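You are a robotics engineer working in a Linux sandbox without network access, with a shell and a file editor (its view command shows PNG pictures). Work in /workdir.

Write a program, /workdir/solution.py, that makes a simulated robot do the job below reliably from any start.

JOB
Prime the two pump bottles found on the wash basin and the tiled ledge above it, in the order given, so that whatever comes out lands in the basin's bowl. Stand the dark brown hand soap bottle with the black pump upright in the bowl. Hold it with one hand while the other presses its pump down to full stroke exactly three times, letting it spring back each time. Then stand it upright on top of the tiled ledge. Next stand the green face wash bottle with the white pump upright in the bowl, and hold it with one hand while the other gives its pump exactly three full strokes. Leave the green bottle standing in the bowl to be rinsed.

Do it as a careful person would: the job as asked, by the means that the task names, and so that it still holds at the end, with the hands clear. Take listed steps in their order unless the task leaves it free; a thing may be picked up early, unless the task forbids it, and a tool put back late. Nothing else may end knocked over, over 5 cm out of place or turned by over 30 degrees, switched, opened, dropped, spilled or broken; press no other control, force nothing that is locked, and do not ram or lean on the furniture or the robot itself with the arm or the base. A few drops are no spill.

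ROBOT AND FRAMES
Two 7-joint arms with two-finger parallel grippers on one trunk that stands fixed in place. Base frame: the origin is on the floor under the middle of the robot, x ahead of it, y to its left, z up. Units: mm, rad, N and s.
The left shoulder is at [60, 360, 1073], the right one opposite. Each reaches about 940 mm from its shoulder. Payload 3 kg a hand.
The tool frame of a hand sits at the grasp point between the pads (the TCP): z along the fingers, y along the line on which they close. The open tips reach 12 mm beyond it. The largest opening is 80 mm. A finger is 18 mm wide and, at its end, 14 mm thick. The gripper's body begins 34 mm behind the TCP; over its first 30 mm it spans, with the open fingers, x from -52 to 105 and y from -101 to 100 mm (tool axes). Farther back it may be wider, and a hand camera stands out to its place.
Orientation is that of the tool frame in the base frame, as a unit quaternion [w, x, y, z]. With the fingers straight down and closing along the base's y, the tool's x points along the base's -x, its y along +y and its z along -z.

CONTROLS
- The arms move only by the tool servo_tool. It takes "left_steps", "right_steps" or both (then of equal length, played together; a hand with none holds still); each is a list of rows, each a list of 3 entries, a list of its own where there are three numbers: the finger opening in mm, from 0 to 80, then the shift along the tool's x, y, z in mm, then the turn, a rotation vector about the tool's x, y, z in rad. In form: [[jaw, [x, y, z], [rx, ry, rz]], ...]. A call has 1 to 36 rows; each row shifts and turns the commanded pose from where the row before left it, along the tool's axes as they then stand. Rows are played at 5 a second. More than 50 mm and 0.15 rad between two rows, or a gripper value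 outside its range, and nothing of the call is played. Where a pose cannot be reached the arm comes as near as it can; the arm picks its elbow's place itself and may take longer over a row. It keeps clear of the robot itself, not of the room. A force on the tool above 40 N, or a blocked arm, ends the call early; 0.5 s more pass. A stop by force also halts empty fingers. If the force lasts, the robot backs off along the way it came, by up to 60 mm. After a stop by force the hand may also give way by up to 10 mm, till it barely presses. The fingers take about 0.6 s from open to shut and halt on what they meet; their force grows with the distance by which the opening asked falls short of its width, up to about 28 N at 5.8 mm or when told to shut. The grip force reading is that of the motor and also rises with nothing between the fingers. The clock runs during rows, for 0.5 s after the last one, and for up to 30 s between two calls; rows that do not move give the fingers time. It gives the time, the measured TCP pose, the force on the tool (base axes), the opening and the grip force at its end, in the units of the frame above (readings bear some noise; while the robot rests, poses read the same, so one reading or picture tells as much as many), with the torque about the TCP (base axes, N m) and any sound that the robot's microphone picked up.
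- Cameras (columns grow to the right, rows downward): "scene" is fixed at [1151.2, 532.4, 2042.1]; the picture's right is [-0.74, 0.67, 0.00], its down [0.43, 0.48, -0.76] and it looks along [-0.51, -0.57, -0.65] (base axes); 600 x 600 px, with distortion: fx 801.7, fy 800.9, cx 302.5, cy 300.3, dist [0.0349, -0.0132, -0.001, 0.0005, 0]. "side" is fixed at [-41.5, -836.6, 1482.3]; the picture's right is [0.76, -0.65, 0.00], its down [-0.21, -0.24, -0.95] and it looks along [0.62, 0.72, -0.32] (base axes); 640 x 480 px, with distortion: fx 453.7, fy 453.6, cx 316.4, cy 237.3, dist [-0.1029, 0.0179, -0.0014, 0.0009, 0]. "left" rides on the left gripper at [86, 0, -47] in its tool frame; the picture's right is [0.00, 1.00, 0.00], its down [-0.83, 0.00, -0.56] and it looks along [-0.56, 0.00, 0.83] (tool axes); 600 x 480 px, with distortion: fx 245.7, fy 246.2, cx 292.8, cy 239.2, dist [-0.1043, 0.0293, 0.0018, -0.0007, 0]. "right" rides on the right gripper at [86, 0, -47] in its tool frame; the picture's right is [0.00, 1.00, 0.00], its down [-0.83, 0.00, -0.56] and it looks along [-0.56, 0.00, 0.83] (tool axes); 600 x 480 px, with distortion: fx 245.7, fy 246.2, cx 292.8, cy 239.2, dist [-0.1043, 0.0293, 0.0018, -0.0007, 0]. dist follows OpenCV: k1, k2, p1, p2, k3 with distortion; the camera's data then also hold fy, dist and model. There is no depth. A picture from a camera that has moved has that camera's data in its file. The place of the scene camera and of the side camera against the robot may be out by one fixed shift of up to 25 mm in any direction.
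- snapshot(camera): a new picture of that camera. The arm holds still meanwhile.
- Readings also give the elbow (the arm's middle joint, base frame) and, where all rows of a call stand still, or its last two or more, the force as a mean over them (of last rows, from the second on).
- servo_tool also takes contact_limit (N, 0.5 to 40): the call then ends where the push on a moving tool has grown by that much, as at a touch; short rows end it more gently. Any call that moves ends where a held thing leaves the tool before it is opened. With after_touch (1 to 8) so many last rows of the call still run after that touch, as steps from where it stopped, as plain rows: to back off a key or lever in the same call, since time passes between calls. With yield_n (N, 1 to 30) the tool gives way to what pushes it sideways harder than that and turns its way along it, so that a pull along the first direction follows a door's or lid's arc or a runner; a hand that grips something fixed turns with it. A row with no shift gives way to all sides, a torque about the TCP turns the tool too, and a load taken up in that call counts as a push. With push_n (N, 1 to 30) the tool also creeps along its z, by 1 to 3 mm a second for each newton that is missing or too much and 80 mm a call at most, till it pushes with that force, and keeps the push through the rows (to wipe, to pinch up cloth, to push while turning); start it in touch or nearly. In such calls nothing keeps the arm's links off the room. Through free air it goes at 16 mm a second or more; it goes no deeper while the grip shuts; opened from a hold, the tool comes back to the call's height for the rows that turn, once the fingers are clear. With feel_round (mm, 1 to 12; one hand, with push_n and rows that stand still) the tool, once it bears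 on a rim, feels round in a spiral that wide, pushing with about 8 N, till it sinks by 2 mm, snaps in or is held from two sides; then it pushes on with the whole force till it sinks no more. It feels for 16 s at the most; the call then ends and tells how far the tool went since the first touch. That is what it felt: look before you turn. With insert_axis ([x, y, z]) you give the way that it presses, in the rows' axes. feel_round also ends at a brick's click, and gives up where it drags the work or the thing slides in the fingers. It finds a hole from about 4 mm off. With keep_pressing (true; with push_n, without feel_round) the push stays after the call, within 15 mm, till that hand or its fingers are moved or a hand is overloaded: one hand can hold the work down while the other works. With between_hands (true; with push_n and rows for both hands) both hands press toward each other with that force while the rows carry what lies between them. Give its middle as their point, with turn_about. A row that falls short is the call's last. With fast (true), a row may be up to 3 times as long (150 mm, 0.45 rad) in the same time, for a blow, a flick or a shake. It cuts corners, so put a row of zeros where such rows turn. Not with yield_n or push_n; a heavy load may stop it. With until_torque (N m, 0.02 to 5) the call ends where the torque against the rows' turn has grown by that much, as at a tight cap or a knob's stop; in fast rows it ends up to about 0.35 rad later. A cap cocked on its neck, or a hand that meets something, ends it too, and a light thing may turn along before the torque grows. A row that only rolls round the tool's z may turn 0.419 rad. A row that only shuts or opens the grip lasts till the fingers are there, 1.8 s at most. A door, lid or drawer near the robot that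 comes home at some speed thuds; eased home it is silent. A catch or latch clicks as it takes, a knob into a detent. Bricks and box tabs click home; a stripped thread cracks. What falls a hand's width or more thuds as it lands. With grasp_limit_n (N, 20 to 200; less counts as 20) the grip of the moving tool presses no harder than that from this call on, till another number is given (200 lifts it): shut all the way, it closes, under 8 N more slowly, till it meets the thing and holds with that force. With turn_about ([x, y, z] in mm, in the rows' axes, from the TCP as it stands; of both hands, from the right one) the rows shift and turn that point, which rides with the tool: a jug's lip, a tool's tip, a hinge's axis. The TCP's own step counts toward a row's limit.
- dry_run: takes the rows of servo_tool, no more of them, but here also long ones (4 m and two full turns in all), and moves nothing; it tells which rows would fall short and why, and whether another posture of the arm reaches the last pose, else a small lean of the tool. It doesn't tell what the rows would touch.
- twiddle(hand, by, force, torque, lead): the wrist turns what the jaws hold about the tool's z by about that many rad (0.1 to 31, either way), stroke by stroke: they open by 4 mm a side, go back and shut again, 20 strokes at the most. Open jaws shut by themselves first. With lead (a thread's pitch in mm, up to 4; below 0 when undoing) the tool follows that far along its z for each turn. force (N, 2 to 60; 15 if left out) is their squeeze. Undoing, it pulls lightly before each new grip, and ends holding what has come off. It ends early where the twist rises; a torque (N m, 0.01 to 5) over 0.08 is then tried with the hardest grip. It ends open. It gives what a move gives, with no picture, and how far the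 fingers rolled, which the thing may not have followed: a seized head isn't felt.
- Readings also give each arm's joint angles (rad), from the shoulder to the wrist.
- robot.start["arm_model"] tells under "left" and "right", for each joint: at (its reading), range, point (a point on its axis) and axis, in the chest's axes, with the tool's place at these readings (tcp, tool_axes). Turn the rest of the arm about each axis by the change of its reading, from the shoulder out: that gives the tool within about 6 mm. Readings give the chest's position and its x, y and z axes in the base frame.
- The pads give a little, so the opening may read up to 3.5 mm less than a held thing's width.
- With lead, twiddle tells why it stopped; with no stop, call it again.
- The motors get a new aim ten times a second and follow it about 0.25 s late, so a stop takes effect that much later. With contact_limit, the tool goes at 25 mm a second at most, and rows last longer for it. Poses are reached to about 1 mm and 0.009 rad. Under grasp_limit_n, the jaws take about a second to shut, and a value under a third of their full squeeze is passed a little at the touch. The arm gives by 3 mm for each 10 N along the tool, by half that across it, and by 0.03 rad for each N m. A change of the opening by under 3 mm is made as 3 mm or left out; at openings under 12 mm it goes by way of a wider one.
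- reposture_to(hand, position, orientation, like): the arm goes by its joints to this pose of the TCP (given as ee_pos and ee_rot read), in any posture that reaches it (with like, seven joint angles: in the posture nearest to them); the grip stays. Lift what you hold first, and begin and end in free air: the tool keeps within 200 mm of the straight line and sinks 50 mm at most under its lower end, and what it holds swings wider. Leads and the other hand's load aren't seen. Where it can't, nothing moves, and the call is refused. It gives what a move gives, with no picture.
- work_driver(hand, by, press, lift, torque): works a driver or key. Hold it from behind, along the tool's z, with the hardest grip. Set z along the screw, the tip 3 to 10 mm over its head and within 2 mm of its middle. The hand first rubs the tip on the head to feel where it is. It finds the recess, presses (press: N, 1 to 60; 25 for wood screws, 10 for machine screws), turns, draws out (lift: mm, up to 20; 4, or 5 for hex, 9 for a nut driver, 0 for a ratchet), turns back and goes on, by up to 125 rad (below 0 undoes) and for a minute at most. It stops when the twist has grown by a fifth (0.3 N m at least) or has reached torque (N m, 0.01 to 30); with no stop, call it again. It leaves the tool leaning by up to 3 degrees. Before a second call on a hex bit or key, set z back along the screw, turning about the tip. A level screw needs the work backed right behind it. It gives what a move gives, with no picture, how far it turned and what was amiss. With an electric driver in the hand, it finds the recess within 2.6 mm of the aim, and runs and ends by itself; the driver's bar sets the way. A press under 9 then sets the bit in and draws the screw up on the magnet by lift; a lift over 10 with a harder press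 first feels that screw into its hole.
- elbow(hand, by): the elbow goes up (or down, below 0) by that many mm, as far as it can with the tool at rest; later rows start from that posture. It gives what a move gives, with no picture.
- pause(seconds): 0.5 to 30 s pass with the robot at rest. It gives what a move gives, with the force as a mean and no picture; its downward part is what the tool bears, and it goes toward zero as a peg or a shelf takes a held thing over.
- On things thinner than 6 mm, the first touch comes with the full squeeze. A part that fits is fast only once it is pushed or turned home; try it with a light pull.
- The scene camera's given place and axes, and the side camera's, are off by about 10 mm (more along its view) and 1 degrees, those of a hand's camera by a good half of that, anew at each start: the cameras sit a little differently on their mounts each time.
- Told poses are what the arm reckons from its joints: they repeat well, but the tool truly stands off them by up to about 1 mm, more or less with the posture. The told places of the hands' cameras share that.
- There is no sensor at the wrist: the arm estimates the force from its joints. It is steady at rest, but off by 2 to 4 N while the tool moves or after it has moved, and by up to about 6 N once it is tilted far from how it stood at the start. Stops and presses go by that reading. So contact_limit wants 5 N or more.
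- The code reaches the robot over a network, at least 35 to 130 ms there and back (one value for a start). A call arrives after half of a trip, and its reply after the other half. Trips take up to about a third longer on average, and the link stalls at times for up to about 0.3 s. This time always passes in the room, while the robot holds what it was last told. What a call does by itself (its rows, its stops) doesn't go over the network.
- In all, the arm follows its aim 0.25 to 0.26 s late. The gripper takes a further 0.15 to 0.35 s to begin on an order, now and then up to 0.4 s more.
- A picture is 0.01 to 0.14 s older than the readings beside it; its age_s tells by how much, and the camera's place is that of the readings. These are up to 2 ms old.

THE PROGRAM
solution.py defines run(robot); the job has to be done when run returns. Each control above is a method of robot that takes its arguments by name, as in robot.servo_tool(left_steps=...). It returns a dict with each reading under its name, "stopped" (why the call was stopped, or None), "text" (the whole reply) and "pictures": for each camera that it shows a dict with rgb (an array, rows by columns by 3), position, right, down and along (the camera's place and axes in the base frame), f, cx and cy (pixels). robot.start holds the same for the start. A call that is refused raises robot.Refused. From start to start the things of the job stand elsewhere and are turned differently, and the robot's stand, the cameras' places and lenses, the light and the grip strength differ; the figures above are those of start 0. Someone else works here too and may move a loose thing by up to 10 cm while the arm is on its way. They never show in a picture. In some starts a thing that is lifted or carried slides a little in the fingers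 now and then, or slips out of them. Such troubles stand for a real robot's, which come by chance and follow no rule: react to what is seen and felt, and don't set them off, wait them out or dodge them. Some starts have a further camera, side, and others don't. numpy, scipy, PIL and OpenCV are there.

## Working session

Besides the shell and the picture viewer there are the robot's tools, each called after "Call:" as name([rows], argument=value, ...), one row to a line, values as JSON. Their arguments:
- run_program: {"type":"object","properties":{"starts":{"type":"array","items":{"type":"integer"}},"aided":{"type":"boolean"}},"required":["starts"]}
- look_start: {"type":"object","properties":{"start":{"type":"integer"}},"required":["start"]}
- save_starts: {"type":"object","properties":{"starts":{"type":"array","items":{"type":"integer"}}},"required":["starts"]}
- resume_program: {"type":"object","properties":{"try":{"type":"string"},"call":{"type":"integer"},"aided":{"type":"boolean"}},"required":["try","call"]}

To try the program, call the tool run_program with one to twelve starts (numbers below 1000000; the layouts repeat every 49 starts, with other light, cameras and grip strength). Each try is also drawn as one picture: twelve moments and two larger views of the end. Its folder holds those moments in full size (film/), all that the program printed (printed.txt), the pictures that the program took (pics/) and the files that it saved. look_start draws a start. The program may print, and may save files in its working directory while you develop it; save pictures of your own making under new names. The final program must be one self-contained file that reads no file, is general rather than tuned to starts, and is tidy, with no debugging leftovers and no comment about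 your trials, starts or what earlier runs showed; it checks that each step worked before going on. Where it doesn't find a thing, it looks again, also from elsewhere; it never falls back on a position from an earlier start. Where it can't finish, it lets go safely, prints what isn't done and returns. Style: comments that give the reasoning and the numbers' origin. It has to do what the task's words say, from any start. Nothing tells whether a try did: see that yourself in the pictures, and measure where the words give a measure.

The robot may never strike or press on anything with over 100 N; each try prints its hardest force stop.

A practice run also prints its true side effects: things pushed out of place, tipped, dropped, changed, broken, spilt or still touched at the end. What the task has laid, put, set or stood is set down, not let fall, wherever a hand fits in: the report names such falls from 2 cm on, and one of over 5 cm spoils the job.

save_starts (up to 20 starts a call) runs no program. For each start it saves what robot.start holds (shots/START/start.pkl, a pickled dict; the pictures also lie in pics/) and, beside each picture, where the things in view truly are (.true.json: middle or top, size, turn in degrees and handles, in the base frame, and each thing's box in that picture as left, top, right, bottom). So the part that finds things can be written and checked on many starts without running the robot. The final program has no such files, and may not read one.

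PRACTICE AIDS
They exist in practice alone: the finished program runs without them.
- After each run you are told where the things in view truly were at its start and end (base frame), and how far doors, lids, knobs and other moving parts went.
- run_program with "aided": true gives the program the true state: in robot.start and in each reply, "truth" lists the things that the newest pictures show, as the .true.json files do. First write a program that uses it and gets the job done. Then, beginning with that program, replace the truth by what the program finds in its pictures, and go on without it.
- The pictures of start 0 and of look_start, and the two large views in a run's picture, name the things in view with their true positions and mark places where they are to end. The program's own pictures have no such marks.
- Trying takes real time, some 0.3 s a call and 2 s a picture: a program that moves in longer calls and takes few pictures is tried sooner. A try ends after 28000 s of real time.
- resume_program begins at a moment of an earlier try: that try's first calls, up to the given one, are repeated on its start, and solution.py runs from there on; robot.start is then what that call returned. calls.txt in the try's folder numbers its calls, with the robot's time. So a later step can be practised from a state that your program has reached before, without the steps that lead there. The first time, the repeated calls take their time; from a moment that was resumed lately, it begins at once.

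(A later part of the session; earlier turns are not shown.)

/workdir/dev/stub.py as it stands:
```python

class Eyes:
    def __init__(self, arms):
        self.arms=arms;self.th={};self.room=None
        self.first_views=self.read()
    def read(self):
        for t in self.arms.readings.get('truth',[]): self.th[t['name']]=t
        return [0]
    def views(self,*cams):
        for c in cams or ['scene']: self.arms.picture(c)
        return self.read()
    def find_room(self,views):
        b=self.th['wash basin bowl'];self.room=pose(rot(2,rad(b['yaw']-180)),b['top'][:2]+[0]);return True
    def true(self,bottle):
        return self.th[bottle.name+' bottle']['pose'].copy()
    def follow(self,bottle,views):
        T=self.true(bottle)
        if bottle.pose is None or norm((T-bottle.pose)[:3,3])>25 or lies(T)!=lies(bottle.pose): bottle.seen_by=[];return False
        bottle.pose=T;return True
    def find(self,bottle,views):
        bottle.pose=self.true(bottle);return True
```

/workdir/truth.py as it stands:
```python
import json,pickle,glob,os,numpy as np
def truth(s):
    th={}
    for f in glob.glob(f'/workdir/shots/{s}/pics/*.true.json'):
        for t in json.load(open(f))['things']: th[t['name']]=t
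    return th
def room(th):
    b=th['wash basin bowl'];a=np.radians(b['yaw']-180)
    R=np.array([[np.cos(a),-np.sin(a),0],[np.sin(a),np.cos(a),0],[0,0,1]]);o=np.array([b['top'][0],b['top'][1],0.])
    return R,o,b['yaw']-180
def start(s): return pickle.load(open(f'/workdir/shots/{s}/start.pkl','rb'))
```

```bash
cd /workdir && cat src/5_b_bottles.py; cat dev/exp/rel2.py; cat dev/exp/head.py; cat build.py
```

```text
# ------------------------------------------------------- finding the bottles
# A bottle is told by its colour.  Every pose in which one can stand or lie is tried roughly;
# at the best ones its outline is drawn over each view, and moved and turned till it fits.

def darkness(rgb):
    """1 on the soap bottle, which is at most 0.3 as bright as the white around it, and 0 on that white."""
    return np.clip((0.68 - rgb.mean(-1)) / 0.32, 0, 1)


def greenness(rgb):
    """1 on the face wash bottle, whose green tops its red and blue by a quarter, and 0 on what is grey."""
    red, green, blue = np.moveaxis(rgb, -1, 0)
    return np.clip(((green - np.maximum(red, blue)) / (green + 0.05) - 0.02) / 0.1, 0, 1)


def turned(*rings):
    """Points round a convex part, from (z, radius) or (z, long, short) rings."""
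    return np.concatenate([ring(1, z, 24) * (radii[0], radii[-1], 1) for z, *radii in rings])


def spout(*stations):
    """A bent nozzle as convex pieces, from (x, z, radius) stations."""
    balls = [r * np.r_[np.eye(3), -np.eye(3)] + (x, 0, z) for x, z, r in stations]
    return [np.r_[a, b] for a, b in zip(balls, balls[1:])]


def sticker(radius, first, last, low, high):
    """The lower and upper edge of a label on a round body, between two bearings in degrees."""
    a = rad(np.linspace(first, last, 40))
    return np.array([np.c_[radius * np.cos(a), radius * np.sin(a), np.full(40, z)] for z in (low, high)])


# The bottles' outlines as close pictures show them, in the bottle frame.
# The pump has the body's colour (1) or hasn't (0); labels never have it.
Looks = namedtuple("Looks", "colour body pump pump_colour labels")
LOOKS = {
    "hand soap": Looks(
        darkness,
        turned((0, 32.7, 23.1), (98, 32.7, 23.1), (105, 30.3, 22), (112, 23, 18.3), (118, 13.5)) @ rot(2, rad(28)),
        [turned((118, 13.7), (137.5, 13.7)), turned((137, 7.5), (145, 7.5)), turned((145, 3.5), (155, 3.5)),
         turned((150, 4), (162.7, 12.9), (164.7, 11)), *spout((10, 161.8, 4.3), (33, 160.8, 3.4), (39, 157.3, 3.2))],
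        1, []),
    "face wash": Looks(
        greenness,
        turned((0, 31.2), (90, 31.2), (97, 29.5), (105.5, 24), (113.5, 15)),
        [turned((113.5, 14.3), (129, 14.3)), turned((129, 4), (146, 4)), turned((146, 6), (151, 13), (158, 13)),
         *spout((10, 155, 4), (36, 152, 3))],
        0, [sticker(31.2, -60, 60, 11, 79), sticker(31.2, 92, 152, 20, 43)])}


def in_sight(view, room, points):
    """Whether the view shows the points (n, 3): nothing of the robot about them, no fitting well before them."""
    eye = view.pose[:3, 3]
    reach, rays = norm(points - eye, axis=1, keepdims=True), unit(points - eye)
    centres, radii = view.robot[:, :3] - eye, view.robot[:, 3] + 3.5     # the balls miss the gripper's corners
    depth = rays @ centres.T
    robot = ((centres ** 2).sum(1) - depth ** 2 < radii ** 2) & (depth > radii) & (depth < reach + 60)
    rays = (rays @ room[:3, :3] + 1e-9)[:, None]
    middle = (FITTINGS[:, :3] - apply(inv(room), eye)) / rays
    half = (FITTINGS[:, 3:6] + FITTINGS[:, 6:] * (1, 1, 0)) / np.abs(rays)
    enter, leave = (middle - half).max(2), (middle + half).min(2)
    fitting = (0 < enter) & (enter < np.minimum(leave, reach - 45))
    return view.shows(view.pixels(points)) & ~robot.any(1) & ~fitting.any(1)


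def resting_poses(room, bottle):
    """Poses in which the bottle can stand, 8 mm apart, or lie, 15 mm apart: in the bowl, on deck and ledge."""
    poses, radius = [], bottle.half_axes[1]
    for (u0, u1), (v0, v1), z in [((-88, 97), (-144, 145), BOWL_Z), ((176, 273), (-280, 281), DECK_Z),
                                  ((304, 465), (-480, 385), LEDGE_Z)]:
        poses.append(pose(p=np.stack(combos(np.arange(u0, u1, 8), np.arange(v0, v1, 8), [z]), 1)))
        *middle, swing = combos(np.arange(u0, u1, 15), np.arange(v0, v1, 15), [z + radius], rad(np.arange(0, 360, 20)))
        poses.append(pose(aimed(swing, 0, 0), np.stack(middle, 1)) @ pose(p=(0, 0, -60)))
    return room @ np.concatenate(poses)


def rough_scores(view, room, bottle, poses):
    """By how much the bottle's colour is stronger where its body would be than on both sides of that."""
    (long, short), total = bottle.half_axes, 0
    offsets = np.array([-long - 16, -0.7 * short, 0, 0.7 * short, long + 16])[:, None, None]
    for z in (25, 55, 85, 100):
        axis = apply(poses, [z * UP])[:, 0]
        pixels = view.pixels(axis + offsets * unit(np.cross(axis - view.pose[:3, 3], poses[:, :3, 2]))).astype("f4")
        rgb = cv2.remap(view.rgb, pixels, None, cv2.INTER_LINEAR, borderMode=cv2.BORDER_REPLICATE)
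        colour = LOOKS[bottle.name].colour(rgb / rgb.mean(2).max(0).clip(0.3, 1)[:, None])
        score = (colour[1:4].mean(0) - colour[[0, 4]].mean(0)) / 4
        score[score != 0] *= in_sight(view, room, axis[score != 0])
        total += score
    return total


TURNS = rad(np.arange(0, 360, 5))
Sighting = namedtuple("Sighting", "gain pose doubts cameras")


class Patch:
    """The part of a view round a bottle pose T, redrawn without distortion, square to the line of sight."""

    SIZE, STEP = 160, 1.5       # pixels, and mm to a pixel

    def __init__(self, view, room, bottle, T):
        self.looks, self.T, self.camera, self.eye = LOOKS[bottle.name], T, view.camera, view.pose[:3, 3]
        self.middle = apply(T, bottle.middle)
        self.range, sight = norm(self.middle - self.eye), unit(self.middle - self.eye)
        right = unit(np.cross(sight, UP) + 1e-9)
        self.axes = np.c_[right, np.cross(sight, right), sight]
        offsets = (np.arange(self.SIZE) - self.SIZE / 2) * self.STEP
        points = self.middle + offsets[:, None, None] * self.axes[:, 1] + offsets[:, None] * right
        shown = in_sight(view, room, points[2::4, 2::4].reshape(-1, 3)).reshape(self.SIZE // 4, -1)
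        rgb = cv2.remap(view.rgb, view.pixels(points).astype("f4"), None, cv2.INTER_LINEAR)
        self.shown = cv2.erode(np.kron(shown, np.ones((4, 4))).astype("f4"), np.ones((3, 3)))
        self.colour = self.looks.colour(rgb / np.percentile(rgb.mean(2)[self.shown >= self.shown.max()], 70).clip(0.3))
        self.grain = max(self.range / view.focal[0] / self.STEP, 0.5)       # the size of the camera's pixels
        # After fit_room a hand's camera aims true to 0.004 rad and a fixed one to 0.008; sizes hold to 3 %.
        error = self.range * np.array([0.004, 0.004, 0.03] if view.camera in HANDS else [0.008, 0.008, 0.05])
        self.weight = np.diag([0, 0, error[0] ** -2])
        self.weight[:2, :2] = (self.axes / error)[:2] @ (self.axes / error)[:2].T

    def posed(self, shift, turn):
        """T shifted along x and y, swung round by shift[2] mm at its ends, and turned about its own axis."""
        swing = pose(rot(2, shift[2] / 80), self.middle + (*shift[:2], 0)) @ pose(p=-self.middle)
        return swing @ self.T @ pose(rot(2, turn))

    def corners(self, T, points):
        """Where points of the bottle at T fall, in thirds of a pixel with four binary places, as OpenCV draws."""
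        P = (apply(T, points) - self.eye) @ self.axes
        return np.int32(16 * (3 * (P[:, :2] / np.maximum(P[:, 2:], 10) * self.range / self.STEP + self.SIZE / 2) + 1))

    def drawn(self, T):
        """The colour that the patch would have if the bottle stood at the pose T."""
        image, looks, eye = np.zeros((3 * self.SIZE,) * 2, np.uint8), self.looks, apply(inv(T), self.eye)
        body = [(cv2.convexHull(self.corners(T, looks.body)), 1)]
        for label in looks.labels:
            facing = ((eye - label[0]) * label[0])[:, :2].sum(1) > 0
            if facing.any():
                body.append((self.corners(T, np.r_[label[0, facing], label[1, facing][::-1]]), 0))
        pump = [(cv2.convexHull(self.corners(T, part)), looks.pump_colour) for part in looks.pump]
        for outline, value in body + pump if eye[2] > looks.body[-1, 2] else pump + body:
            cv2.fillPoly(image, [outline], 255 * value, shift=4)
        return cv2.GaussianBlur(cv2.blur(image, (3, 3))[1::3, 1::3].astype("f4") / 255, (0, 0), self.grain)

    def gain(self, shift=(0, 0, 0), turn=0):
        """By how much the bottle, shifted and turned from T, lessens the squared misfit; and the most that it could."""
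        drawn = self.drawn(self.posed(shift, turn))
        shown = drawn * self.shown / self.grain
        return np.array([np.vdot(shown, 2 * self.colour - drawn), np.vdot(shown, drawn)])

    def best_shift(self, turn):
        """For a standing bottle a swing would be just another turn, and is left out."""
        free = np.eye(3)[:3 if lies(self.T) else 2]
        options = dict(initial_simplex=5 * np.eye(len(free) + 1, len(free)), xatol=0.3, fatol=np.inf)
        return minimize(lambda x: -self.gain(x @ free, turn)[0], np.zeros(len(free)), method="Nelder-Mead",
                        options=options).x @ free

    def gains(self):
        """The gain for each of the TURNS; the best shift changes little within an eighth of a turn."""
        shifts = [self.best_shift(turn) for turn in TURNS[::9]]
        return np.array([self.gain(shifts[round(i / 9) % 8], turn)[0] for i, turn in enumerate(TURNS)])


class Eyes:
    """Takes the pictures, and keeps the room's pose and the cameras' errors."""

    AGREES = 0.66       # share of a drawn bottle that has to agree; highlights and print cost up to a quarter
    ENOUGH = 500        # how much of it has to be in sight: the farthest view of a whole bottle gives about 1200

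    def __init__(self, arms):
        self.arms, self.room = arms, None
        self.first_views = [View(camera, picture, arms) for camera, picture in arms.readings["pictures"].items()]
        self.errors = {view.camera: np.zeros(6) for view in self.first_views}

    def views(self, *cameras):
        """New views from these cameras, or from all."""
        views = [View(camera, self.arms.picture(camera), self.arms) for camera in cameras or self.errors]
        for view in views:
            view.correct(self.errors[view.camera])
        return views

    def find_room(self, views):
        """Fit the room and the cameras; it counts as found if the hands' cameras agree on 30 of its marks."""
        room, errors, agree = fit_room(views, rough_room([view for view in views if view.camera in HANDS]))
        found = sum(marks[:len(MARKS)].sum() for view, marks in zip(views, agree) if view.camera in HANDS) >= 30
        print('  room', [(v.camera[:2], int(o[:len(MARKS)].sum()), int(o[len(MARKS):].sum())) for v, o in zip(views, agree)])  # DEV
        if found:
            self.room, self.errors = room, errors
        return found

    def patches(self, bottle, views, T):
        patches = [Patch(view, self.room, bottle, T) for view in views]
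        return [patch for patch in patches if patch.gain()[1] > self.ENOUGH]

    def fit(self, patches, doubts, error):
        """Fit the bottle to each patch, whose place is good to error mm; None unless most of them agree.

        Not every view shows the nozzle or a label, so the doubts that earlier views have raised
        against each of the TURNS are added in.
        """
        agreeing, total = [], 0
        self.last = []  # DEV
        for patch in patches:
            gains = patch.gains()
            turn = TURNS[np.argmax(gains)]
            shift = patch.best_shift(turn)
            gain, most = patch.gain(shift, turn)
            total += gain
            self.last.append('%.0f:q%.2f/%.0f,%.0f,%.0f' % (patch.range, gain / (most + 1e-9), most, norm(shift[:2] @ patch.axes[:2, :2]), np.degrees(wrap(turn))))  # DEV
            if gain > self.AGREES * max(most, self.ENOUGH) and norm(shift[:2] @ patch.axes[:2, :2]) < max(error, 25):
                agreeing.append(patch)
                doubts = doubts - gains
        print('    fit', patches and patches[0].looks.colour.__name__, 'lying' if patches and lies(patches[0].T) else '', '%.0f' % total, *self.last)  # DEV
        if 2 * len(agreeing) < max(len(patches), 1):
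            return None
        best = np.argmin(doubts)
        shift = np.linalg.solve(sum(patch.weight for patch in agreeing) + np.eye(3) / error ** 2,
                                sum(patch.weight @ patch.best_shift(TURNS[best]) for patch in agreeing))
        # The cap lets one clear sight of the nozzle from near by overrule all earlier views.
        doubts = np.minimum(np.roll(doubts - doubts[best], -best), 200)
        return Sighting(total, agreeing[0].posed(shift, TURNS[best]), doubts, [patch.camera for patch in agreeing])

    def fit_near(self, bottle, views, T):
        """The rough score tells only to half a length where a fallen bottle's ends are, so that is fitted twice."""
        for error in (80, 20) if lies(T) else (20,):
            sighting = self.fit(self.patches(bottle, views, T), 0 * TURNS, error)
            if not sighting:
                return None
            T = sighting.pose
        return sighting

    @staticmethod
    def note(bottle, sighting):
        """A bottle that is missed keeps its last pose, to be steered clear of."""
        bottle.seen_by = []
        if sighting:
            _, bottle.pose, bottle.doubts, bottle.seen_by = sighting
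        return bool(sighting)

    def follow(self, bottle, views):
        """Whether the bottle is still where it was; None if no view shows that place."""
        patches = self.patches(bottle, views, bottle.pose)
        return self.note(bottle, self.fit(patches, bottle.doubts, error=4)) if patches else None

    def find(self, bottle, views):
        """Look for the bottle where it was last seen, else in the likeliest of all poses.

        From afar a fallen bottle can pass for a standing one, or for one that lies the other way
        round, so poses that score nearly as well as the first to fit get their try too.  So does
        the last pose of a bottle that was missed there, since a glare can mislead a single view.
        """
        if bottle.seen_by and self.follow(bottle, views):
            return True
        poses = resting_poses(self.room, bottle)
        ends = apply(poses, [0 * UP, bottle.top * UP])
        scores = sum(rough_scores(view, self.room, bottle, poses) for view in views)
        sightings, least = [], 0.5
        if bottle.pose is not None:
            sightings.append(self.fit_near(bottle, views, bottle.pose))
        for _ in range(6):
            i = np.argmax(scores)
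            print('    try %.2f' % scores[i], end='')  # DEV
            sighting = scores[i] > least and self.fit_near(bottle, views, poses[i])
            if sighting:
                sightings.append(sighting)
                least = max(least, 0.8 * scores[i])
            scores[norm(ends - ends[i], axis=2).max(1) < 70] = 0
        return self.note(bottle, max(filter(None, sightings), key=lambda sighting: sighting.gain, default=None))
import numpy as np, pickle
from scipy.spatial.transform import Rotation
np.set_printoptions(precision=1,suppress=True)
class X:
    def __init__(s,robot,h): s.r=robot;s.h=h;s.last=dict(robot.start);s.log=[];s.jaw=0
    def R(s):
        w,x,y,z=s.last[s.h+'_ee_rot'];return Rotation.from_quat([x,y,z,w]).as_matrix()
    def say(s,tag,r): print(tag,r.get('t'),r[s.h+'_ee_pos'],'F',r[s.h+'_wrist_force'],r.get(s.h+'_mean force'),'T',r[s.h+'_wrist_torque'],'o',r[s.h+'_opening'],(r['stopped'] or '')[:60])
    def go(s,d=(0,0,0),n=1,tool=False,**k):
        d=np.array(d,float)/n
        if not tool: d=s.R().T@d
        r=s.r.servo_tool(**{s.h+'_steps':[[s.jaw,d.tolist(),[0,0,0]]]*n},**k);s.last.update(r);s.log.append(('servo',k,dict(r)));s.say(str(d*n),r);return r
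    def open(s,j): s.jaw=j;s.go(n=6)
    def pic(s,c=None):
        r=s.r.snapshot(camera=c or s.h);s.log.append(('snapshot',{'camera':c or s.h},dict(r)));print('pic',len(s.log))
    def save(s): pickle.dump((s.r.start,s.log),open('log.pkl','wb'))
def run(robot):
    h = [h for h in ('left', 'right') if 15 < robot.start[h + '_opening'] < 35][0]
    x = X(robot, h); R = x.R(); fwd = R[:, 2] * (1, 1, 0); fwd /= np.linalg.norm(fwd); side = np.cross((0, 0, 1), fwd)
    F = np.c_[fwd, side, (0, 0, 1)]; p0 = np.array(robot.start[h + '_ee_pos']); z0 = p0[2] - 40
    def say(tag, r):
        th = {t['name']: t for t in r.get('truth', [])}; p = np.array(x.last[h + '_ee_pos'])
        out = []
        for n in ('hand soap', 'face wash'):
            b, q = th.get(n + ' bottle'), th.get(n + ' pump')
            if b and np.linalg.norm(b['centre'] - p0) < 220:
                out += [n[:4], (b['centre'] - p0) @ F, q and (q['centre'] - p0) @ F, 'tilt', b.get('tilt'), 'yaw', round(b['yaw'] - np.degrees(np.arctan2(fwd[1], fwd[0])) - (152 if n[0] == 'h' else 90)) % 360, q and q.get('now')]
        print(tag[:9], 'tcp', (p - p0) @ F, 'o', x.last[h + '_opening'], 'Fz', x.last[h + '_wrist_force'][2], *out, 'STOP' if r.get('stopped') else '')
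    x.say = say
    def pic():
        r = robot.snapshot(camera=h); x.log.append(('snapshot', {'camera': h}, dict(r), dict(x.last))); say('pic', r)
    print('finger tilt %.0f' % np.degrees(np.arcsin(-R[2, 2])), 'top' if R[2, 0] > 0 else 'und')
    def level(to):
        R = x.R(); a = np.arcsin(-R[2, 2]) - np.radians(to); v = R.T @ (-side) * a; n = int(abs(a) / 0.05) + 1
        r = robot.servo_tool(**{h + '_steps': [[x.jaw, [0, 0, 0], (v / n).tolist()]] * n}); x.last.update(r); say('level', r)
    pic()
    level(LEVEL)
    x.go((0, 0, -55), 22, contact_limit=8); pic()
    x.open(38)
    x.go((0, 0, z0 - x.last[h + '_ee_pos'][2]), 6, contact_limit=12)
    x.open(58)
    x.go((0, 0, -85), 8, tool=True); pic()
    x.save()
LEVEL = 3
import numpy as np, pickle
from scipy.spatial.transform import Rotation
np.set_printoptions(precision=1,suppress=True)
class X:
    def __init__(s,robot,h): s.r=robot;s.h=h;s.last=dict(robot.start);s.log=[];s.jaw=0
    def R(s):
        w,x,y,z=s.last[s.h+'_ee_rot'];return Rotation.from_quat([x,y,z,w]).as_matrix()
    def say(s,tag,r): print(tag,r.get('t'),r[s.h+'_ee_pos'],'F',r[s.h+'_wrist_force'],r.get(s.h+'_mean force'),'T',r[s.h+'_wrist_torque'],'o',r[s.h+'_opening'],(r['stopped'] or '')[:60])
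    def go(s,d=(0,0,0),n=1,tool=False,**k):
        d=np.array(d,float)/n
        if not tool: d=s.R().T@d
        r=s.r.servo_tool(**{s.h+'_steps':[[s.jaw,d.tolist(),[0,0,0]]]*n},**k);s.last.update(r);s.log.append(('servo',k,dict(r)));s.say(str(d*n),r);return r
    def open(s,j): s.jaw=j;s.go(n=6)
    def pic(s,c=None):
        r=s.r.snapshot(camera=c or s.h);s.log.append(('snapshot',{'camera':c or s.h},dict(r)));print('pic',len(s.log))
    def save(s): pickle.dump((s.r.start,s.log),open('log.pkl','wb'))
"""python3 build.py final|dev|stub"""
import sys,glob,re
mode=sys.argv[1];parts=sorted(glob.glob('/workdir/src/[1-9]_*.py'))
if mode=='stub': parts=[p for p in parts if '/5_' not in p];parts.insert(-1,'/workdir/dev/stub.py')
text='\n'.join(open(p).read().rstrip('\n')+'\n' for p in parts)
if mode=='final': text=''.join(l for l in text.splitlines(True) if '# DEV' not in l)
else: text+=open('/workdir/dev/devhook.py').read()
if mode=='resume': text+=open('/workdir/dev/resumehook.py').read().replace('(3, 0)',sys.argv[2] if len(sys.argv)>2 else '(3, 0)')
text=re.sub(r'\n{2,}(# -{10})',r'\n\n\n\1',text)
compile(text,'solution.py','exec');open('/workdir/solution.py','w').write(text);print(mode,text.count('\n'),'lines')
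```

```bash
cd /workdir; cat dev/exp/cases.py; cat dev/early.py; cat dev/resumehook.py; cat dev/devhook.py
```

```text
import pickle,numpy as np
CASES=[('013_start132',19),('014_start200',132),('016_start209',103),('019_start215',23),('019_start216',23),('019_start223',137),('019_start225',102),('020_start229',163),('024_start241',101),('024_start241',159),('024_start243',126),('024_start248',None)]
for run,g in CASES:
    st,log=pickle.load(open('/workdir/runs/%s/log.pkl'%run,'rb'))
    if g is None: g=[i for i,(n,k,r) in enumerate(log,1) if n=='servo_tool' and list(k.values())[0][0][0]==0][0]
    i=[i for i,(n,k,r) in enumerate(log,1) if i>g and 'contact_limit' in k][0]
    h='left' if 'left_steps' in log[g-1][1] else 'right'
    print(run,'resume at',i-1,h,'grip z',log[g-1][2][h+'_ee_pos'][2],'z before',log[i-2][2][h+'_ee_pos'][2],'touch',log[i-1][2][h+'_ee_pos'][2],'o',log[i-2][2][h+'_opening'])
import pickle,sys,glob,numpy as np
from scipy.spatial.transform import Rotation
for d in sorted(sum((glob.glob(a) for a in sys.argv[1:]),[])):
    try: st,log=pickle.load(open(d+'/log.pkl','rb'))
    except Exception: continue
    prev={'left':80,'right':80};grip=None
    for i,(n,k,r) in enumerate(log,1):
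        if n!='servo_tool': continue
        h='left' if 'left_steps' in k else 'right';j=k[h+'_steps'][0][0]
        if j==0 and prev[h]>0: grip=(i,r[h+'_opening'],r[h+'_ee_pos'][2])
        if j>0 and prev[h]==0 and grip[1]>15:
            q=log[i-2][2] if h+'_ee_pos' in log[i-2][2] else r;z=q[h+'_ee_pos'][2]
            lev=lambda z:max(l for l in(766.5,880,1195) if l+40<z and (l!=880 or z>990))
            sl=(z-lev(z))-(grip[2]-lev(grip[2]))
            w,x,y,zz=q[h+'_ee_rot'];R=Rotation.from_quat([x,y,zz,w]).as_matrix()
            if sl>8: print(d[5:],'grip call',grip[0],'before open',i-1,h,'level',lev(z),'slide %.0f'%sl,'o',grip[1],q[h+'_opening'],'tilt %.0f'%np.degrees(np.arcsin(-R[2,2])),'top' if R[2,0]>0 else 'und','soap' if grip[2]-lev(grip[2])>130 else 'green','next z',[round(log[m][2].get(h+'_ee_pos',[0,0,0])[2]-z) for m in range(i-1,i+2)])
        prev[h]=j

_PRIMED = (3, 0)
_init0 = Job.__init__
def _init(self, robot):
    pics = {}
    for cam in ('scene', 'side', 'left', 'right'):
        try: pics[cam] = robot.snapshot(camera=cam)['pictures'][cam]
        except robot.Refused: pass
    robot.start['pictures'] = pics
    _init0(self, robot)
    for b, n in zip(self.bottles, _PRIMED): self.strokes[b] = n
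Job.__init__ = _init
_note0 = Eyes.note
def _note(self, bottle, sighting):
    ok = _note0(bottle, sighting)
    th = {t['name']: t for t in self.arms.readings.get('truth', [])}
    t, p = th.get(bottle.name + ' bottle'), th.get(bottle.name + ' pump')
    if ok and t:
        k = int(bottle.name != 'hand soap')
        m = apply(bottle.pose, (0, 0, (69, 66)[k])); pp = apply(bottle.pose, ((6.2, 0, 161), (5, 0, 154))[k])
        print('      TRUTH', bottle.name, t['centre'], 'tilt', t.get('tilt'), 'err', m - t['centre'], 'pump', p and p.get('centre') and (pp - m) - (np.array(p['centre']) - t['centre']))
    return ok
Eyes.note = _note

import pickle as _pickle, time as _time, traceback as _tb
np.set_printoptions(precision=1, suppress=True, linewidth=200)
_LOG = []
import builtins as _b
_OUT = open('trace.txt', 'w')
def print(*a, **k):
    _b.print(*a, **k, file=_OUT); _OUT.flush()
    if a and isinstance(a[0], str) and a[0][:1] not in ' -' and a[0]: _b.print(len(_LOG), *a, **k)
def DESC(room,T):
    T=inv(room)@T;z=T[:3,2];return '(%.0f,%.0f,%.0f b%.0f t%.0f %s)'%(*T[:3,3],np.degrees(np.arctan2(z[1],z[0])),np.degrees(np.arcsin(-np.clip(z[2],-1,1))),'top' if T[2,0]>0 else 'und')
_call0, _run0 = Arms.call, run
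def _call(self, name, **k):
    q0 = {h: self.joints(h) for h in HANDS}
    try:
        r = _call0(self, name, **k)
    except Setback as e:
        print('  REFUSED', len(_LOG), str(e)[:200]); raise
    _LOG.append((name, k, dict(r)))
    return r
Arms.call = _call
def run(robot):
    try: _run0(robot)
    except Exception: _tb.print_exc(); print(_tb.format_exc()[-900:])
    finally:
        print('calls', len(_LOG), 'cpu %.0f' % _time.process_time())
        _pickle.dump((robot.start, _LOG), open('log.pkl', 'wb'))
```

```bash
cd /workdir && python3 dev/early.py 2>&1 | tail -40; cat dev/fake.py
```

```text
"""kinematic stand-in for the robot: python3 dev/fake.py [-v] [-r] starts..."""
import sys,io,contextlib,time,os;sys.path[:0]=['/workdir','/workdir/dev']
import glob
parts=[p for p in sorted(glob.glob('/workdir/src/[1-9]_*.py')) if '/5_' not in p];parts.insert(-1,'/workdir/dev/stub.py')
for p in parts: exec(compile(open(p).read(),p,'exec'))
exec(open('/workdir/dev/devhook.py').read().split('_call0')[0]);print=_b.print
from truth import truth,start
NAMES=(('hand soap',-152),('face wash',-90))
class Fake:
    class Refused(Exception): pass
    def __init__(s,n,rand=False,slip=False):
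        s.th=truth(n%49);st=start(n%49);s.rng=np.random.default_rng(n);s.t=0;s.calls=0
        b=s.th['wash basin bowl'];s.room=pose(rot(2,rad(b['yaw']-180)),b['top'][:2]+[0]);s.B=the_bottles()
        for b,(nm,a) in zip(s.B,NAMES):
            t=s.th[nm+' bottle'];b.pose=pose(rot(2,rad(t['yaw']+a)),t['centre'][:2]+[t['foot_top_z'][0]]);b.n=0;b.down=False
        if rand:
            U=s.rng.uniform
            s.B[0].pose=s.room@pose(rot(2,U(-4,4)),(U(195,255),U(-255,-50) if U()<.85 else U(80,190),DECK_Z));s.B[1].pose=s.room@pose(rot(2,U(-4,4)),(U(317,420),U(-230,240),LEDGE_Z))
        s.q={h:np.array(st[h+'_joint angles']) for h in HANDS};s.cmd={h:tool_pose(h,s.q[h]) for h in HANDS};s.open={h:80. for h in HANDS};s.held={h:None for h in HANDS};s.F={h:0 for h in HANDS}
        s.slip=int(s.rng.integers(0,3)) if slip else -1;s.grips=0;s.heldcalls=0;s.worst=(99,);s.start=s.reply()
    def reply(s,stopped=None):
        r=dict(t=round(s.t,1),stopped=stopped,pictures={})
        for h in HANDS:
            T=tool_pose(h,s.q[h]);x,y,z,w=Rotation.from_matrix(T[:3,:3]).as_quat()
            r.update({h+'_ee_pos':T[:3,3]+s.rng.normal(0,.3,3),h+'_ee_rot':[w,x,y,z],h+'_joint angles':s.q[h],h+'_opening':round(s.open[h],1),h+'_grasp_force':30*(s.held[h] is not None),h+'_wrist_force':np.array([0,0,s.F[h]])+s.rng.normal(0,.7,3)})
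        r['truth']=[s.th['wash basin bowl']]
        for b,(nm,a) in zip(s.B,NAMES):
            r['truth']+=[dict(name=nm+' bottle',centre=list(b.pose[:3,3]),yaw=np.degrees(heading(b.pose))-a,pose=b.pose,tilt=0,foot_top_z=[b.pose[2,3]]),dict(name=nm+' pump',now=11*b.down)]
        return r
    def snapshot(s,camera): r=s.reply();r['pictures'][camera]=None;return r
    def pause(s,seconds): s.t+=seconds;return s.reply()
    def ground(s,p):
        u,v,z=apply(inv(s.room),p);return LEDGE_Z if u>290 else DECK_Z if u>160 else BOWL_Z
    def servo_tool(s,contact_limit=None,**k):
        s.calls+=1;(key,rows),=k.items();h=key[:-6];s.t+=.7;stop=None;track=[];drift=s.rng.normal(0,.03)
        assert 1<=len(rows)<=36
        for j,d,r in rows:
            assert norm(d)<=50 and norm(r)<=.15 and 0<=j<=80
            s.t+=.2;s.cmd[h]=s.cmd[h]@pose(Rotation.from_rotvec(r).as_matrix(),d);T=s.cmd[h];s.F[h]=0
            if s.held[h] and j>s.open[h]+3: b=s.held[h][0];s.held[h]=None;b.pose=pose(rot(2,heading(b.pose)),(*b.pose[:2,3],s.ground(b.pose[:3,3])))
            if not s.held[h]:
                for b in s.B:
                    p=apply(inv(b.pose),apply(T,(0,0,3)))
                    if j==0 and s.open[h]>30 and norm(p[:2])<8 and 60<p[2]<140: s.held[h]=(b,inv(T)@b.pose);s.open[h]=2*b.collar[2] if p[2]>110 else 2*b.half_axes[0 if lies(b.pose) else 1];s.lifted=b.pose.copy()
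                if not s.held[h]: s.open[h]=j
            if s.held[h] and s.slip>=0 and s.lifted is not None and norm((s.held[h][0].pose-s.lifted)[:3,3])>100:
                s.lifted=None;s.slip-=1
                if s.slip<0:
                    b=s.held[h][0];s.held[h]=None;s.open[h]=0;U=s.rng.uniform
                    while True:
                        spin=-b.long_axis+s.rng.choice([-1,1])*np.pi/2 if b.half_axes[0]!=b.half_axes[1] else s.rng.choice([-1,1])*U(.9,np.pi)
                        P=pose(aimed(U(-4,4),0,spin),(U(-70,70),U(-115,115),BOWL_Z+b.half_axes[1]))@pose(p=(0,0,-60))
                        e=apply(P,[(0,0,0),(0,0,100),(0,0,b.top)])
                        if (np.abs(e[:2,0])<85).all() and (np.abs(e[:2,1])<130).all() and abs(e[2,0])<115 and abs(e[2,1])<175: break
                    b.pose=s.room@P;s.fell=(b.name[:4],np.round(e[0,:2]),np.round(e[2,:2]));s.cmd[h]=tool_pose(h,s.q[h]);return s.reply('the held thing left the tool')
            if s.held[h]:
                b,g=s.held[h];foot=(T@g)[:3,3];pen=s.ground(foot)-foot[2]
                if pen>0 and pen<60:
                    T=shifted(T,pen*UP);s.F[h]=pen/.2
                b.pose=T@g
            elif s.open[h]<5:
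                for b in s.B:
                    low=moved(T,hand_balls(0)[-16:]);low=low[np.argmin(low[:,2]-low[:,3])];p=apply(inv(b.pose),low[:3]-low[3]*UP)
                    if norm(p[:2])<16 and p[2]<b.top:
                        pen=b.top-11-p[2];s.F[h]=max(pen/.3,min((b.top-p[2])/.3,15));T=shifted(T,s.F[h]*.3*UP)
                        if pen>4.5 and not b.down: b.down=True;b.n+=1
                    elif norm(p[:2])<16: b.down=False
            Tm=MIRROR@T@MIRROR if h=='left' else T;q=s.q[h][None]
            q0=q
            for G in between(frames('right',q)[:,8],Tm[None],2)+[Tm[None]]:
                X,J=jacobian(q);q=q+least_change(J,np.c_[(G[:,:3,3]-X[:,:3,3])/300,turn_between(X,G)])
            n=np.linalg.svd(J[0].T)[2][-1];q=q+n*np.sign(n[0])*drift*norm(q-q0)*(3 if abs(q[0,1])<.25 else .7)
            if joint_room(q)[0]<-.0 : stop='joint end';print('  JOINT END',q);s.cmd[h]=tool_pose(h,s.q[h]);break
            s.q[h]=q[0];track.append(q[0])
            if contact_limit and s.F[h]>contact_limit or s.F[h]>40: stop='the force on the tool changed';s.cmd[h]=T;s.F[h]=0;break
        if track:
            ob=Obstacles(s.room);Q=np.array(track);g=ob.whole_gap(h,Q,s.open[h]).min()
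            for b in s.B:
                if not any(x and x[0] is b for x in s.held.values()): g=min(g,Obstacles(pose(p=(5000,0,0)),moved(b.pose,b.balls)).whole_gap(h,Q,s.open[h]).min())
            g=min(g,ball_gap(robot_balls(h,Q,s.open[h])[:,:-16],robot_balls(OTHER[h],s.q[OTHER[h]],s.open[OTHER[h]])[0]).min())
            s.worst=min(s.worst,(round(float(g),1),s.calls))
        return s.reply(stop)
if __name__=='__main__':
  for n in [int(a) for a in sys.argv[1:] if a[0]!='-']:
    f=Fake(n,'-r' in sys.argv,'-s' in sys.argv);t=time.time();out=io.StringIO()
    with contextlib.redirect_stdout(sys.stdout if '-v' in sys.argv else out): run(f)
    o=out.getvalue();ok=[b.n for b in f.B]==[3,3] and f.B[0].pose[2,3]==LEDGE_Z and f.B[1].pose[2,3]==BOWL_Z
    print(n,'OK' if ok else 'FAIL','t%.0f cpu%.0f calls%d'%(f.t,time.time()-t,f.calls),'gap',f.worst,getattr(f,'fell',''),' '.join(__import__('re').findall(r' m(-?\d+) ',o)),'off',max(__import__('re').findall(r'off (\S+)',o)+['0']),[l.strip()[:70] for l in o.splitlines() if l[:3] in('Set','Not','Giv') or 'SPARE' in l or 'END' in l],flush=True)
```

```bash
cd /workdir && python3 dev/early.py 'runs/01[3-9]*' 'runs/020*' 'runs/024*' 2>&1 | tail -40; for r in 019_start225 013_start132; do echo == $r; cat runs/$r/printed.txt; grep -n -v "fit\|try\|push" runs/$r/trace.txt | head -70; done
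```

```text
013_start103 grip call 211 before open 227 left level 880 slide 221 o 28.5 58.0 tilt 33 und green next z [0, -129, -217]
013_start126 grip call 145 before open 161 right level 880 slide 163 o 28.7 57.6 tilt 43 und green next z [0, -97, -207]
013_start128 grip call 111 before open 127 right level 1195 slide 66 o 27.5 58.1 tilt 65 und soap next z [0, -15, 7]
013_start132 grip call 19 before open 26 left level 766.5 slide 21 o 28.6 23.7 tilt 20 top soap next z [-1, 29, -920]
014_start200 grip call 132 before open 138 left level 1195 slide 20 o 28.5 26.9 tilt 30 top soap next z [0, -1, 22]
016_start200 grip call 102 before open 108 left level 1195 slide 15 o 28.5 28.9 tilt 20 top soap next z [0, -16, -16]
016_start207 grip call 126 before open 129 left level 1195 slide 103 o 28.2 0.0 tilt 20 top green next z [31, 15, -19]
016_start209 grip call 103 before open 107 left level 766.5 slide 26 o 28.4 23.8 tilt 20 und soap next z [0, -26, -26]
Traceback (most recent call last):
  File "/workdir/dev/early.py", line 14, in <module>
    sl=(z-lev(z))-(grip[2]-lev(grip[2]))
                           ~~~^^^^^^^^^
  File "/workdir/dev/early.py", line 13, in <lambda>
    lev=lambda z:max(l for l in(766.5,880,1195) if l+40<z and (l!=880 or z>990))
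                 ~~~^^^^^^^^^^^^^^^^^^^^^^^^^^^^^^^^^^^^^^^^^^^^^^^^^^^^^^^^^^^^
ValueError: max() iterable argument is empty
== 019_start225
109 Setback: the hand soap bottle slid in the fingers
221 calls 221 cpu 105
1:  room [('sc', 51, 0), ('ri', 14, 16), ('le', 79, 16), ('si', 56, 0)]
9:-- move hand soap left m120 (208,-119,1013 b40 t20 top) (-29,52,900 b110 t20 top) 24.0
10:  stage left off 0.01 merit 60
14:  grip left 58.0 28.4 43.6 [2.0, 2.6, 1.9] [1.2 2.6 0. ]
15:  lifted 28.4
16:  leg 28.4  leg 28.4  down stopped in row 18 (l 0.5 28.4
20:-- prime right m138 (-29,49,899 b95 t10 und) (-30,52,936 b-75 t90 top) 99.8
21:  stage right off 0.02 merit 52
25:  grip right 58 27.8 44.3 [1.2, 0.3, -3.1] [0.8 2.8 0. ]
26:  stage left off 0.01 merit 54
32:-- move hand soap right m128 (-29,50,900 b105 t20 und) (359,-242,1328 b60 t20 und) 184.5
33:  stage right off 0.02 merit 59
37:  grip right 58.0 28.3 43.4 [-1.1, 0.4, -1.8] [1.  2.5 0. ]
38:  lifted 23.5
39:  down stopped in row 11 (r 19.6 23.5
40:  sunk stopped in row 4 (ri 18.4
41:Setback: the hand soap bottle slid in the fingers
44:-- move hand soap right m125 (-23,54,900 b105 t20 und) (344,-163,1328 b70 t20 und) 230.8
45:  stage right off 0.05 merit 58
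49:  grip right 58.0 28.3 43.9 [0.6, 0.2, -1.6] [3.5 4.2 0. ]
50:  lifted 28.3
51:  leg 27.7  leg 27.7  down stopped in row 20 (r 0.8 27.8
55:-- move face wash left m125 (318,147,1321 b30 t20 top) (-39,-2,892 b120 t20 top) 291.9
56:  stage left off 0.03 merit 60
60:  grip left 58.0 27.4 43.8 [2.3, 0.1, 4.0] [2.4 0.3 0. ]
61:  lifted 27.4
62:  leg 27.4  leg 27.4  down stopped in row 18 (l 3.5 27.4
66:-- prime left m140 (-38,-0,892 b-120 t20 und) (-38,-1,929 b60 t72 top) 359.7
67:  stage left off 0.02 merit 56
71:  grip left 58 28.3 44.0 [-1.5, 0.8, 4.9] [2.4 2.4 0. ]
72:  stage right off 0.02 merit 60
78:calls 221 cpu 105
== 013_start132
  home left [ 0.6 -0.1  0.1  0.9  0.   2.3  0.8] True
  home right [ 0.6 -0.1  0.1  1.   0.   2.3  0.7] True
-- move hand soap left m116 (232,-244,1013 b-14 t20 top) (10,77,900 b80 t20 top) 18.4
  stage left off 0.05 merit 60
  grip left 58.0 28.6 26.0 [-4.4, 1.9, 2.4]
  lifted 23.7 [0.4, 1.0, -1.4]
    left hand soap [585.0, -140.0, 964.0] 105.0 1
  over 23.7 [1.4, 2.2, -0.9]
    left hand soap [368.0, 185.0, 901.0] -160.0 0
  down stopped in row 4 (left hand):  [-0.9 -0.1 20.4] [1.3, 0.7, 2.4] 23.7
  placed [ 0.1  1.4 -0.5] -2
  home left [ 0.3  0.4  0.9  2.1 -0.7  2.  -0.3] True
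-- prime right m138 (9,78,899 b88 t10 und) (9,81,935 b-72 t90 top) 78.2
  stage right off 0.04 merit 51
  grip right 58 27.9 26.2 [1.7, 2.0, -1.9]
  stage left off 0.01 merit 54
    push 17.1 0.5    push 10.6 3.7    push 9.9 3.9    push 22.2 -0.7    push 34.1 -0.8
    push 24.3 0.5    push 31.7 -0.5
    push 20.3 1.2    push 13.2 4.0    push 24.9 -0.6    push 31.7 -0.6
  home left [ 1.5 -1.  -0.8  2.6 -0.6  1.4 -3.3] True
  home right [ 1.  -0.  -0.2  2.6  2.3  1.  -2.8] True
-- move hand soap left m120 (8,78,899 b68 t20 top) (342,-141,1328 b20 t20 top) 159.4
  stage left off 0.05 merit 60
  grip left 58.0 28.6 25.7 [2.1, 1.4, 3.7]
  lifted 28.6 [2.3, 2.0, -2.7]
    left hand soap [368.0, 186.0, 871.0] -161.0 0
  over 28.6 [-0.7, 2.0, -0.5]
    left hand soap [705.0, -34.0, 1311.0] 151.0 0
  down stopped in row 15 (left hand): [-0.1  0.4 -0.2] [0.4, 0.3, 2.3] 28.6
  placed [ 0. -0.  0.] -1
  home left [ 0.2  0.3  0.9  1.3 -1.4  1.4 -1.8] True
-- move face wash right m116 (321,59,1321 b21 t30 top) (8,79,892 b20 t30 top) 211.5
  stage right off 0.04 merit 60
  grip right 58.0 28.3 26.0 [1.6, -0.1, 2.9]
  lifted 28.3 [-0.6, 0.4, -5.2]
    right face wash [669.0, 165.0, 1294.0] 172.0 0
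  over 28.3 [-0.1, 1.3, -3.0]
    right face wash [367.0, 185.0, 973.0] 171.0 1
  down stopped in row 14 (right hand) [0.2 0.3 1.5] [0.9, 0.0, -3.7] 27.9
  placed [-0.3  2.   0.5] -3
  home right [ 0.5 -0.1  0.8  2.4 -1.5  0.8 -1. ] True
-- prime right m138 (8,77,892 b87 t10 und) (8,80,928 b-73 t90 top) 281.4
  stage right off 0.01 merit 49
  grip right 58 28.1 26.0 [0.4, -0.2, 0.7]
  stage left off 0.01 merit 54
    push 19.0 0.5    push 30.0 -0.6
    push 22.1 0.0    push 30.4 -0.6
    push 22.6 0.2    push 14.6 3.9    push 23.6 -0.6    push 32.7 -0.7
  home left [ 1.5 -1.  -0.8  2.8 -0.7  1.2 -3.2] True
  home right [ 0.7 -0.   0.3  2.6  2.5  0.9 -2.8] True
calls 174 cpu 64grep: runs/013_start132/trace.txt: No such file or directory
```

```bash
cd /workdir && sed -i 's/lev=lambda z:max(l for l in(766.5,880,1195) if l+40<z and (l!=880 or z>990))/lev=lambda z:max([l for l in(766.5,880,1195) if l+40<z and (l!=880 or z>990)]+[766.5])/' dev/early.py && python3 dev/early.py 'runs/016*' 'runs/019*' 'runs/020*' 'runs/024*' 2>&1 | cut -c1-170; ls runs | tail -20; cat dev/slides.py | head -30
```

```text
016_start200 grip call 102 before open 108 left level 1195 slide 15 o 28.5 28.9 tilt 20 top soap next z [0, -16, -16]
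016_start207 grip call 126 before open 129 left level 1195 slide 103 o 28.2 0.0 tilt 20 top green next z [31, 15, -19]
016_start209 grip call 103 before open 107 left level 766.5 slide 26 o 28.4 23.8 tilt 20 und soap next z [0, -26, -26]
019_start215 grip call 23 before open 27 right level 880 slide 32 o 28.1 23.9 tilt 50 top soap next z [0, -12, -12]
019_start216 grip call 23 before open 27 left level 880 slide 31 o 28.8 23.8 tilt 20 top soap next z [0, -31, -31]
019_start223 grip call 137 before open 143 left level 766.5 slide 18 o 27.4 27.4 tilt 30 und green next z [0, -22, -22]
019_start225 grip call 102 before open 106 right level 766.5 slide 20 o 28.3 23.5 tilt 20 und soap next z [0, -1, -1]
020_start227 grip call 104 before open 110 left level 1195 slide 14 o 28.3 28.0 tilt 20 top soap next z [0, -17, -17]
020_start228 grip call 26 before open 32 left level 766.5 slide 15 o 28.7 28.1 tilt 30 top soap next z [0, -17, -17]
020_start229 grip call 127 before open 129 left level 1195 slide 98 o 27.5 0.0 tilt 30 und green next z [25, -7, -17]
020_start229 grip call 163 before open 168 left level 766.5 slide 19 o 28.1 26.0 tilt 30 und green next z [0, -20, -20]
020_start231 grip call 102 before open 108 right level 1195 slide 14 o 27.8 27.5 tilt 40 top soap next z [0, -17, -16]
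024_start241 grip call 101 before open 106 right level 1195 slide 20 o 28.7 26.1 tilt 30 top soap next z [0, -20, -20]
024_start241 grip call 159 before open 163 left level 1195 slide 31 o 28.7 23.4 tilt 40 top green next z [1, -33, -33]
024_start242 grip call 105 before open 112 left level 1195 slide 8 o 27.7 27.3 tilt 50 top soap next z [0, -12, -12]
024_start243 grip call 126 before open 130 right level 1195 slide 23 o 28.2 23.5 tilt 19 und green next z [0, -26, -26]
024_start243 grip call 153 before open 156 right level 1195 slide 102 o 28.9 0.0 tilt 30 und green next z [118, 97, -19]
024_start243 grip call 175 before open 180 right level 1195 slide 34 o 61.5 61.5 tilt 0 top green next z [0, -2, -1268]
024_start247 grip call 25 before open 31 left level 766.5 slide 15 o 28.3 28.3 tilt 10 top soap next z [0, -18, -17]
024_start248 grip call 26 before open 30 right level 880 slide 24 o 28.8 23.2 tilt 30 top soap next z [0, -4, -4]
024_start245
024_start246
024_start247
024_start248
025_start249
025_start250
025_start254
025_start258
025_start263
025_start270
025_start275
025_start281
025_start288
025_start292
025_start294
025_start299
026_start258
027_start258
028_start258
029_start248
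import sys,glob,re
for r in sorted(glob.glob(sys.argv[1])):
    t=open(r+'/trace.txt').read();out=[]
    for m in t.split('-- move')[1:]:
        m=m.split('-- prime')[0];g=re.search(r'grip \w+ (\S+) (\S+) (\S+)',m)
        if not g: continue
        o=re.findall(r'(?:lifted|leg) (\S+)',m);d=re.findall(r'down .*? (-?\d+\.\d) \S+\n',m);s=re.findall(r'sunk .*?(-?\d+\.\d)\n',m)
        if not d or float(d[-1])>4 or len(d)>1 or abs(float(o[-1])-float(g[2]))>1.5: out.append((m.split()[0],'jaw',g[1],g[2],'F',g[3],o,'down',d,'sunk',s))
    p=[re.findall(r'push (\S+) (\S+)',l)[-1]+(('STOP',) if '40 N' in l else ()) for l in t.splitlines() if 'push' in l]
    print(r[5:],t.count('-- move'),'moves',len(p),'strokes',' '.join('/'.join(x) for x in p),*out)
```

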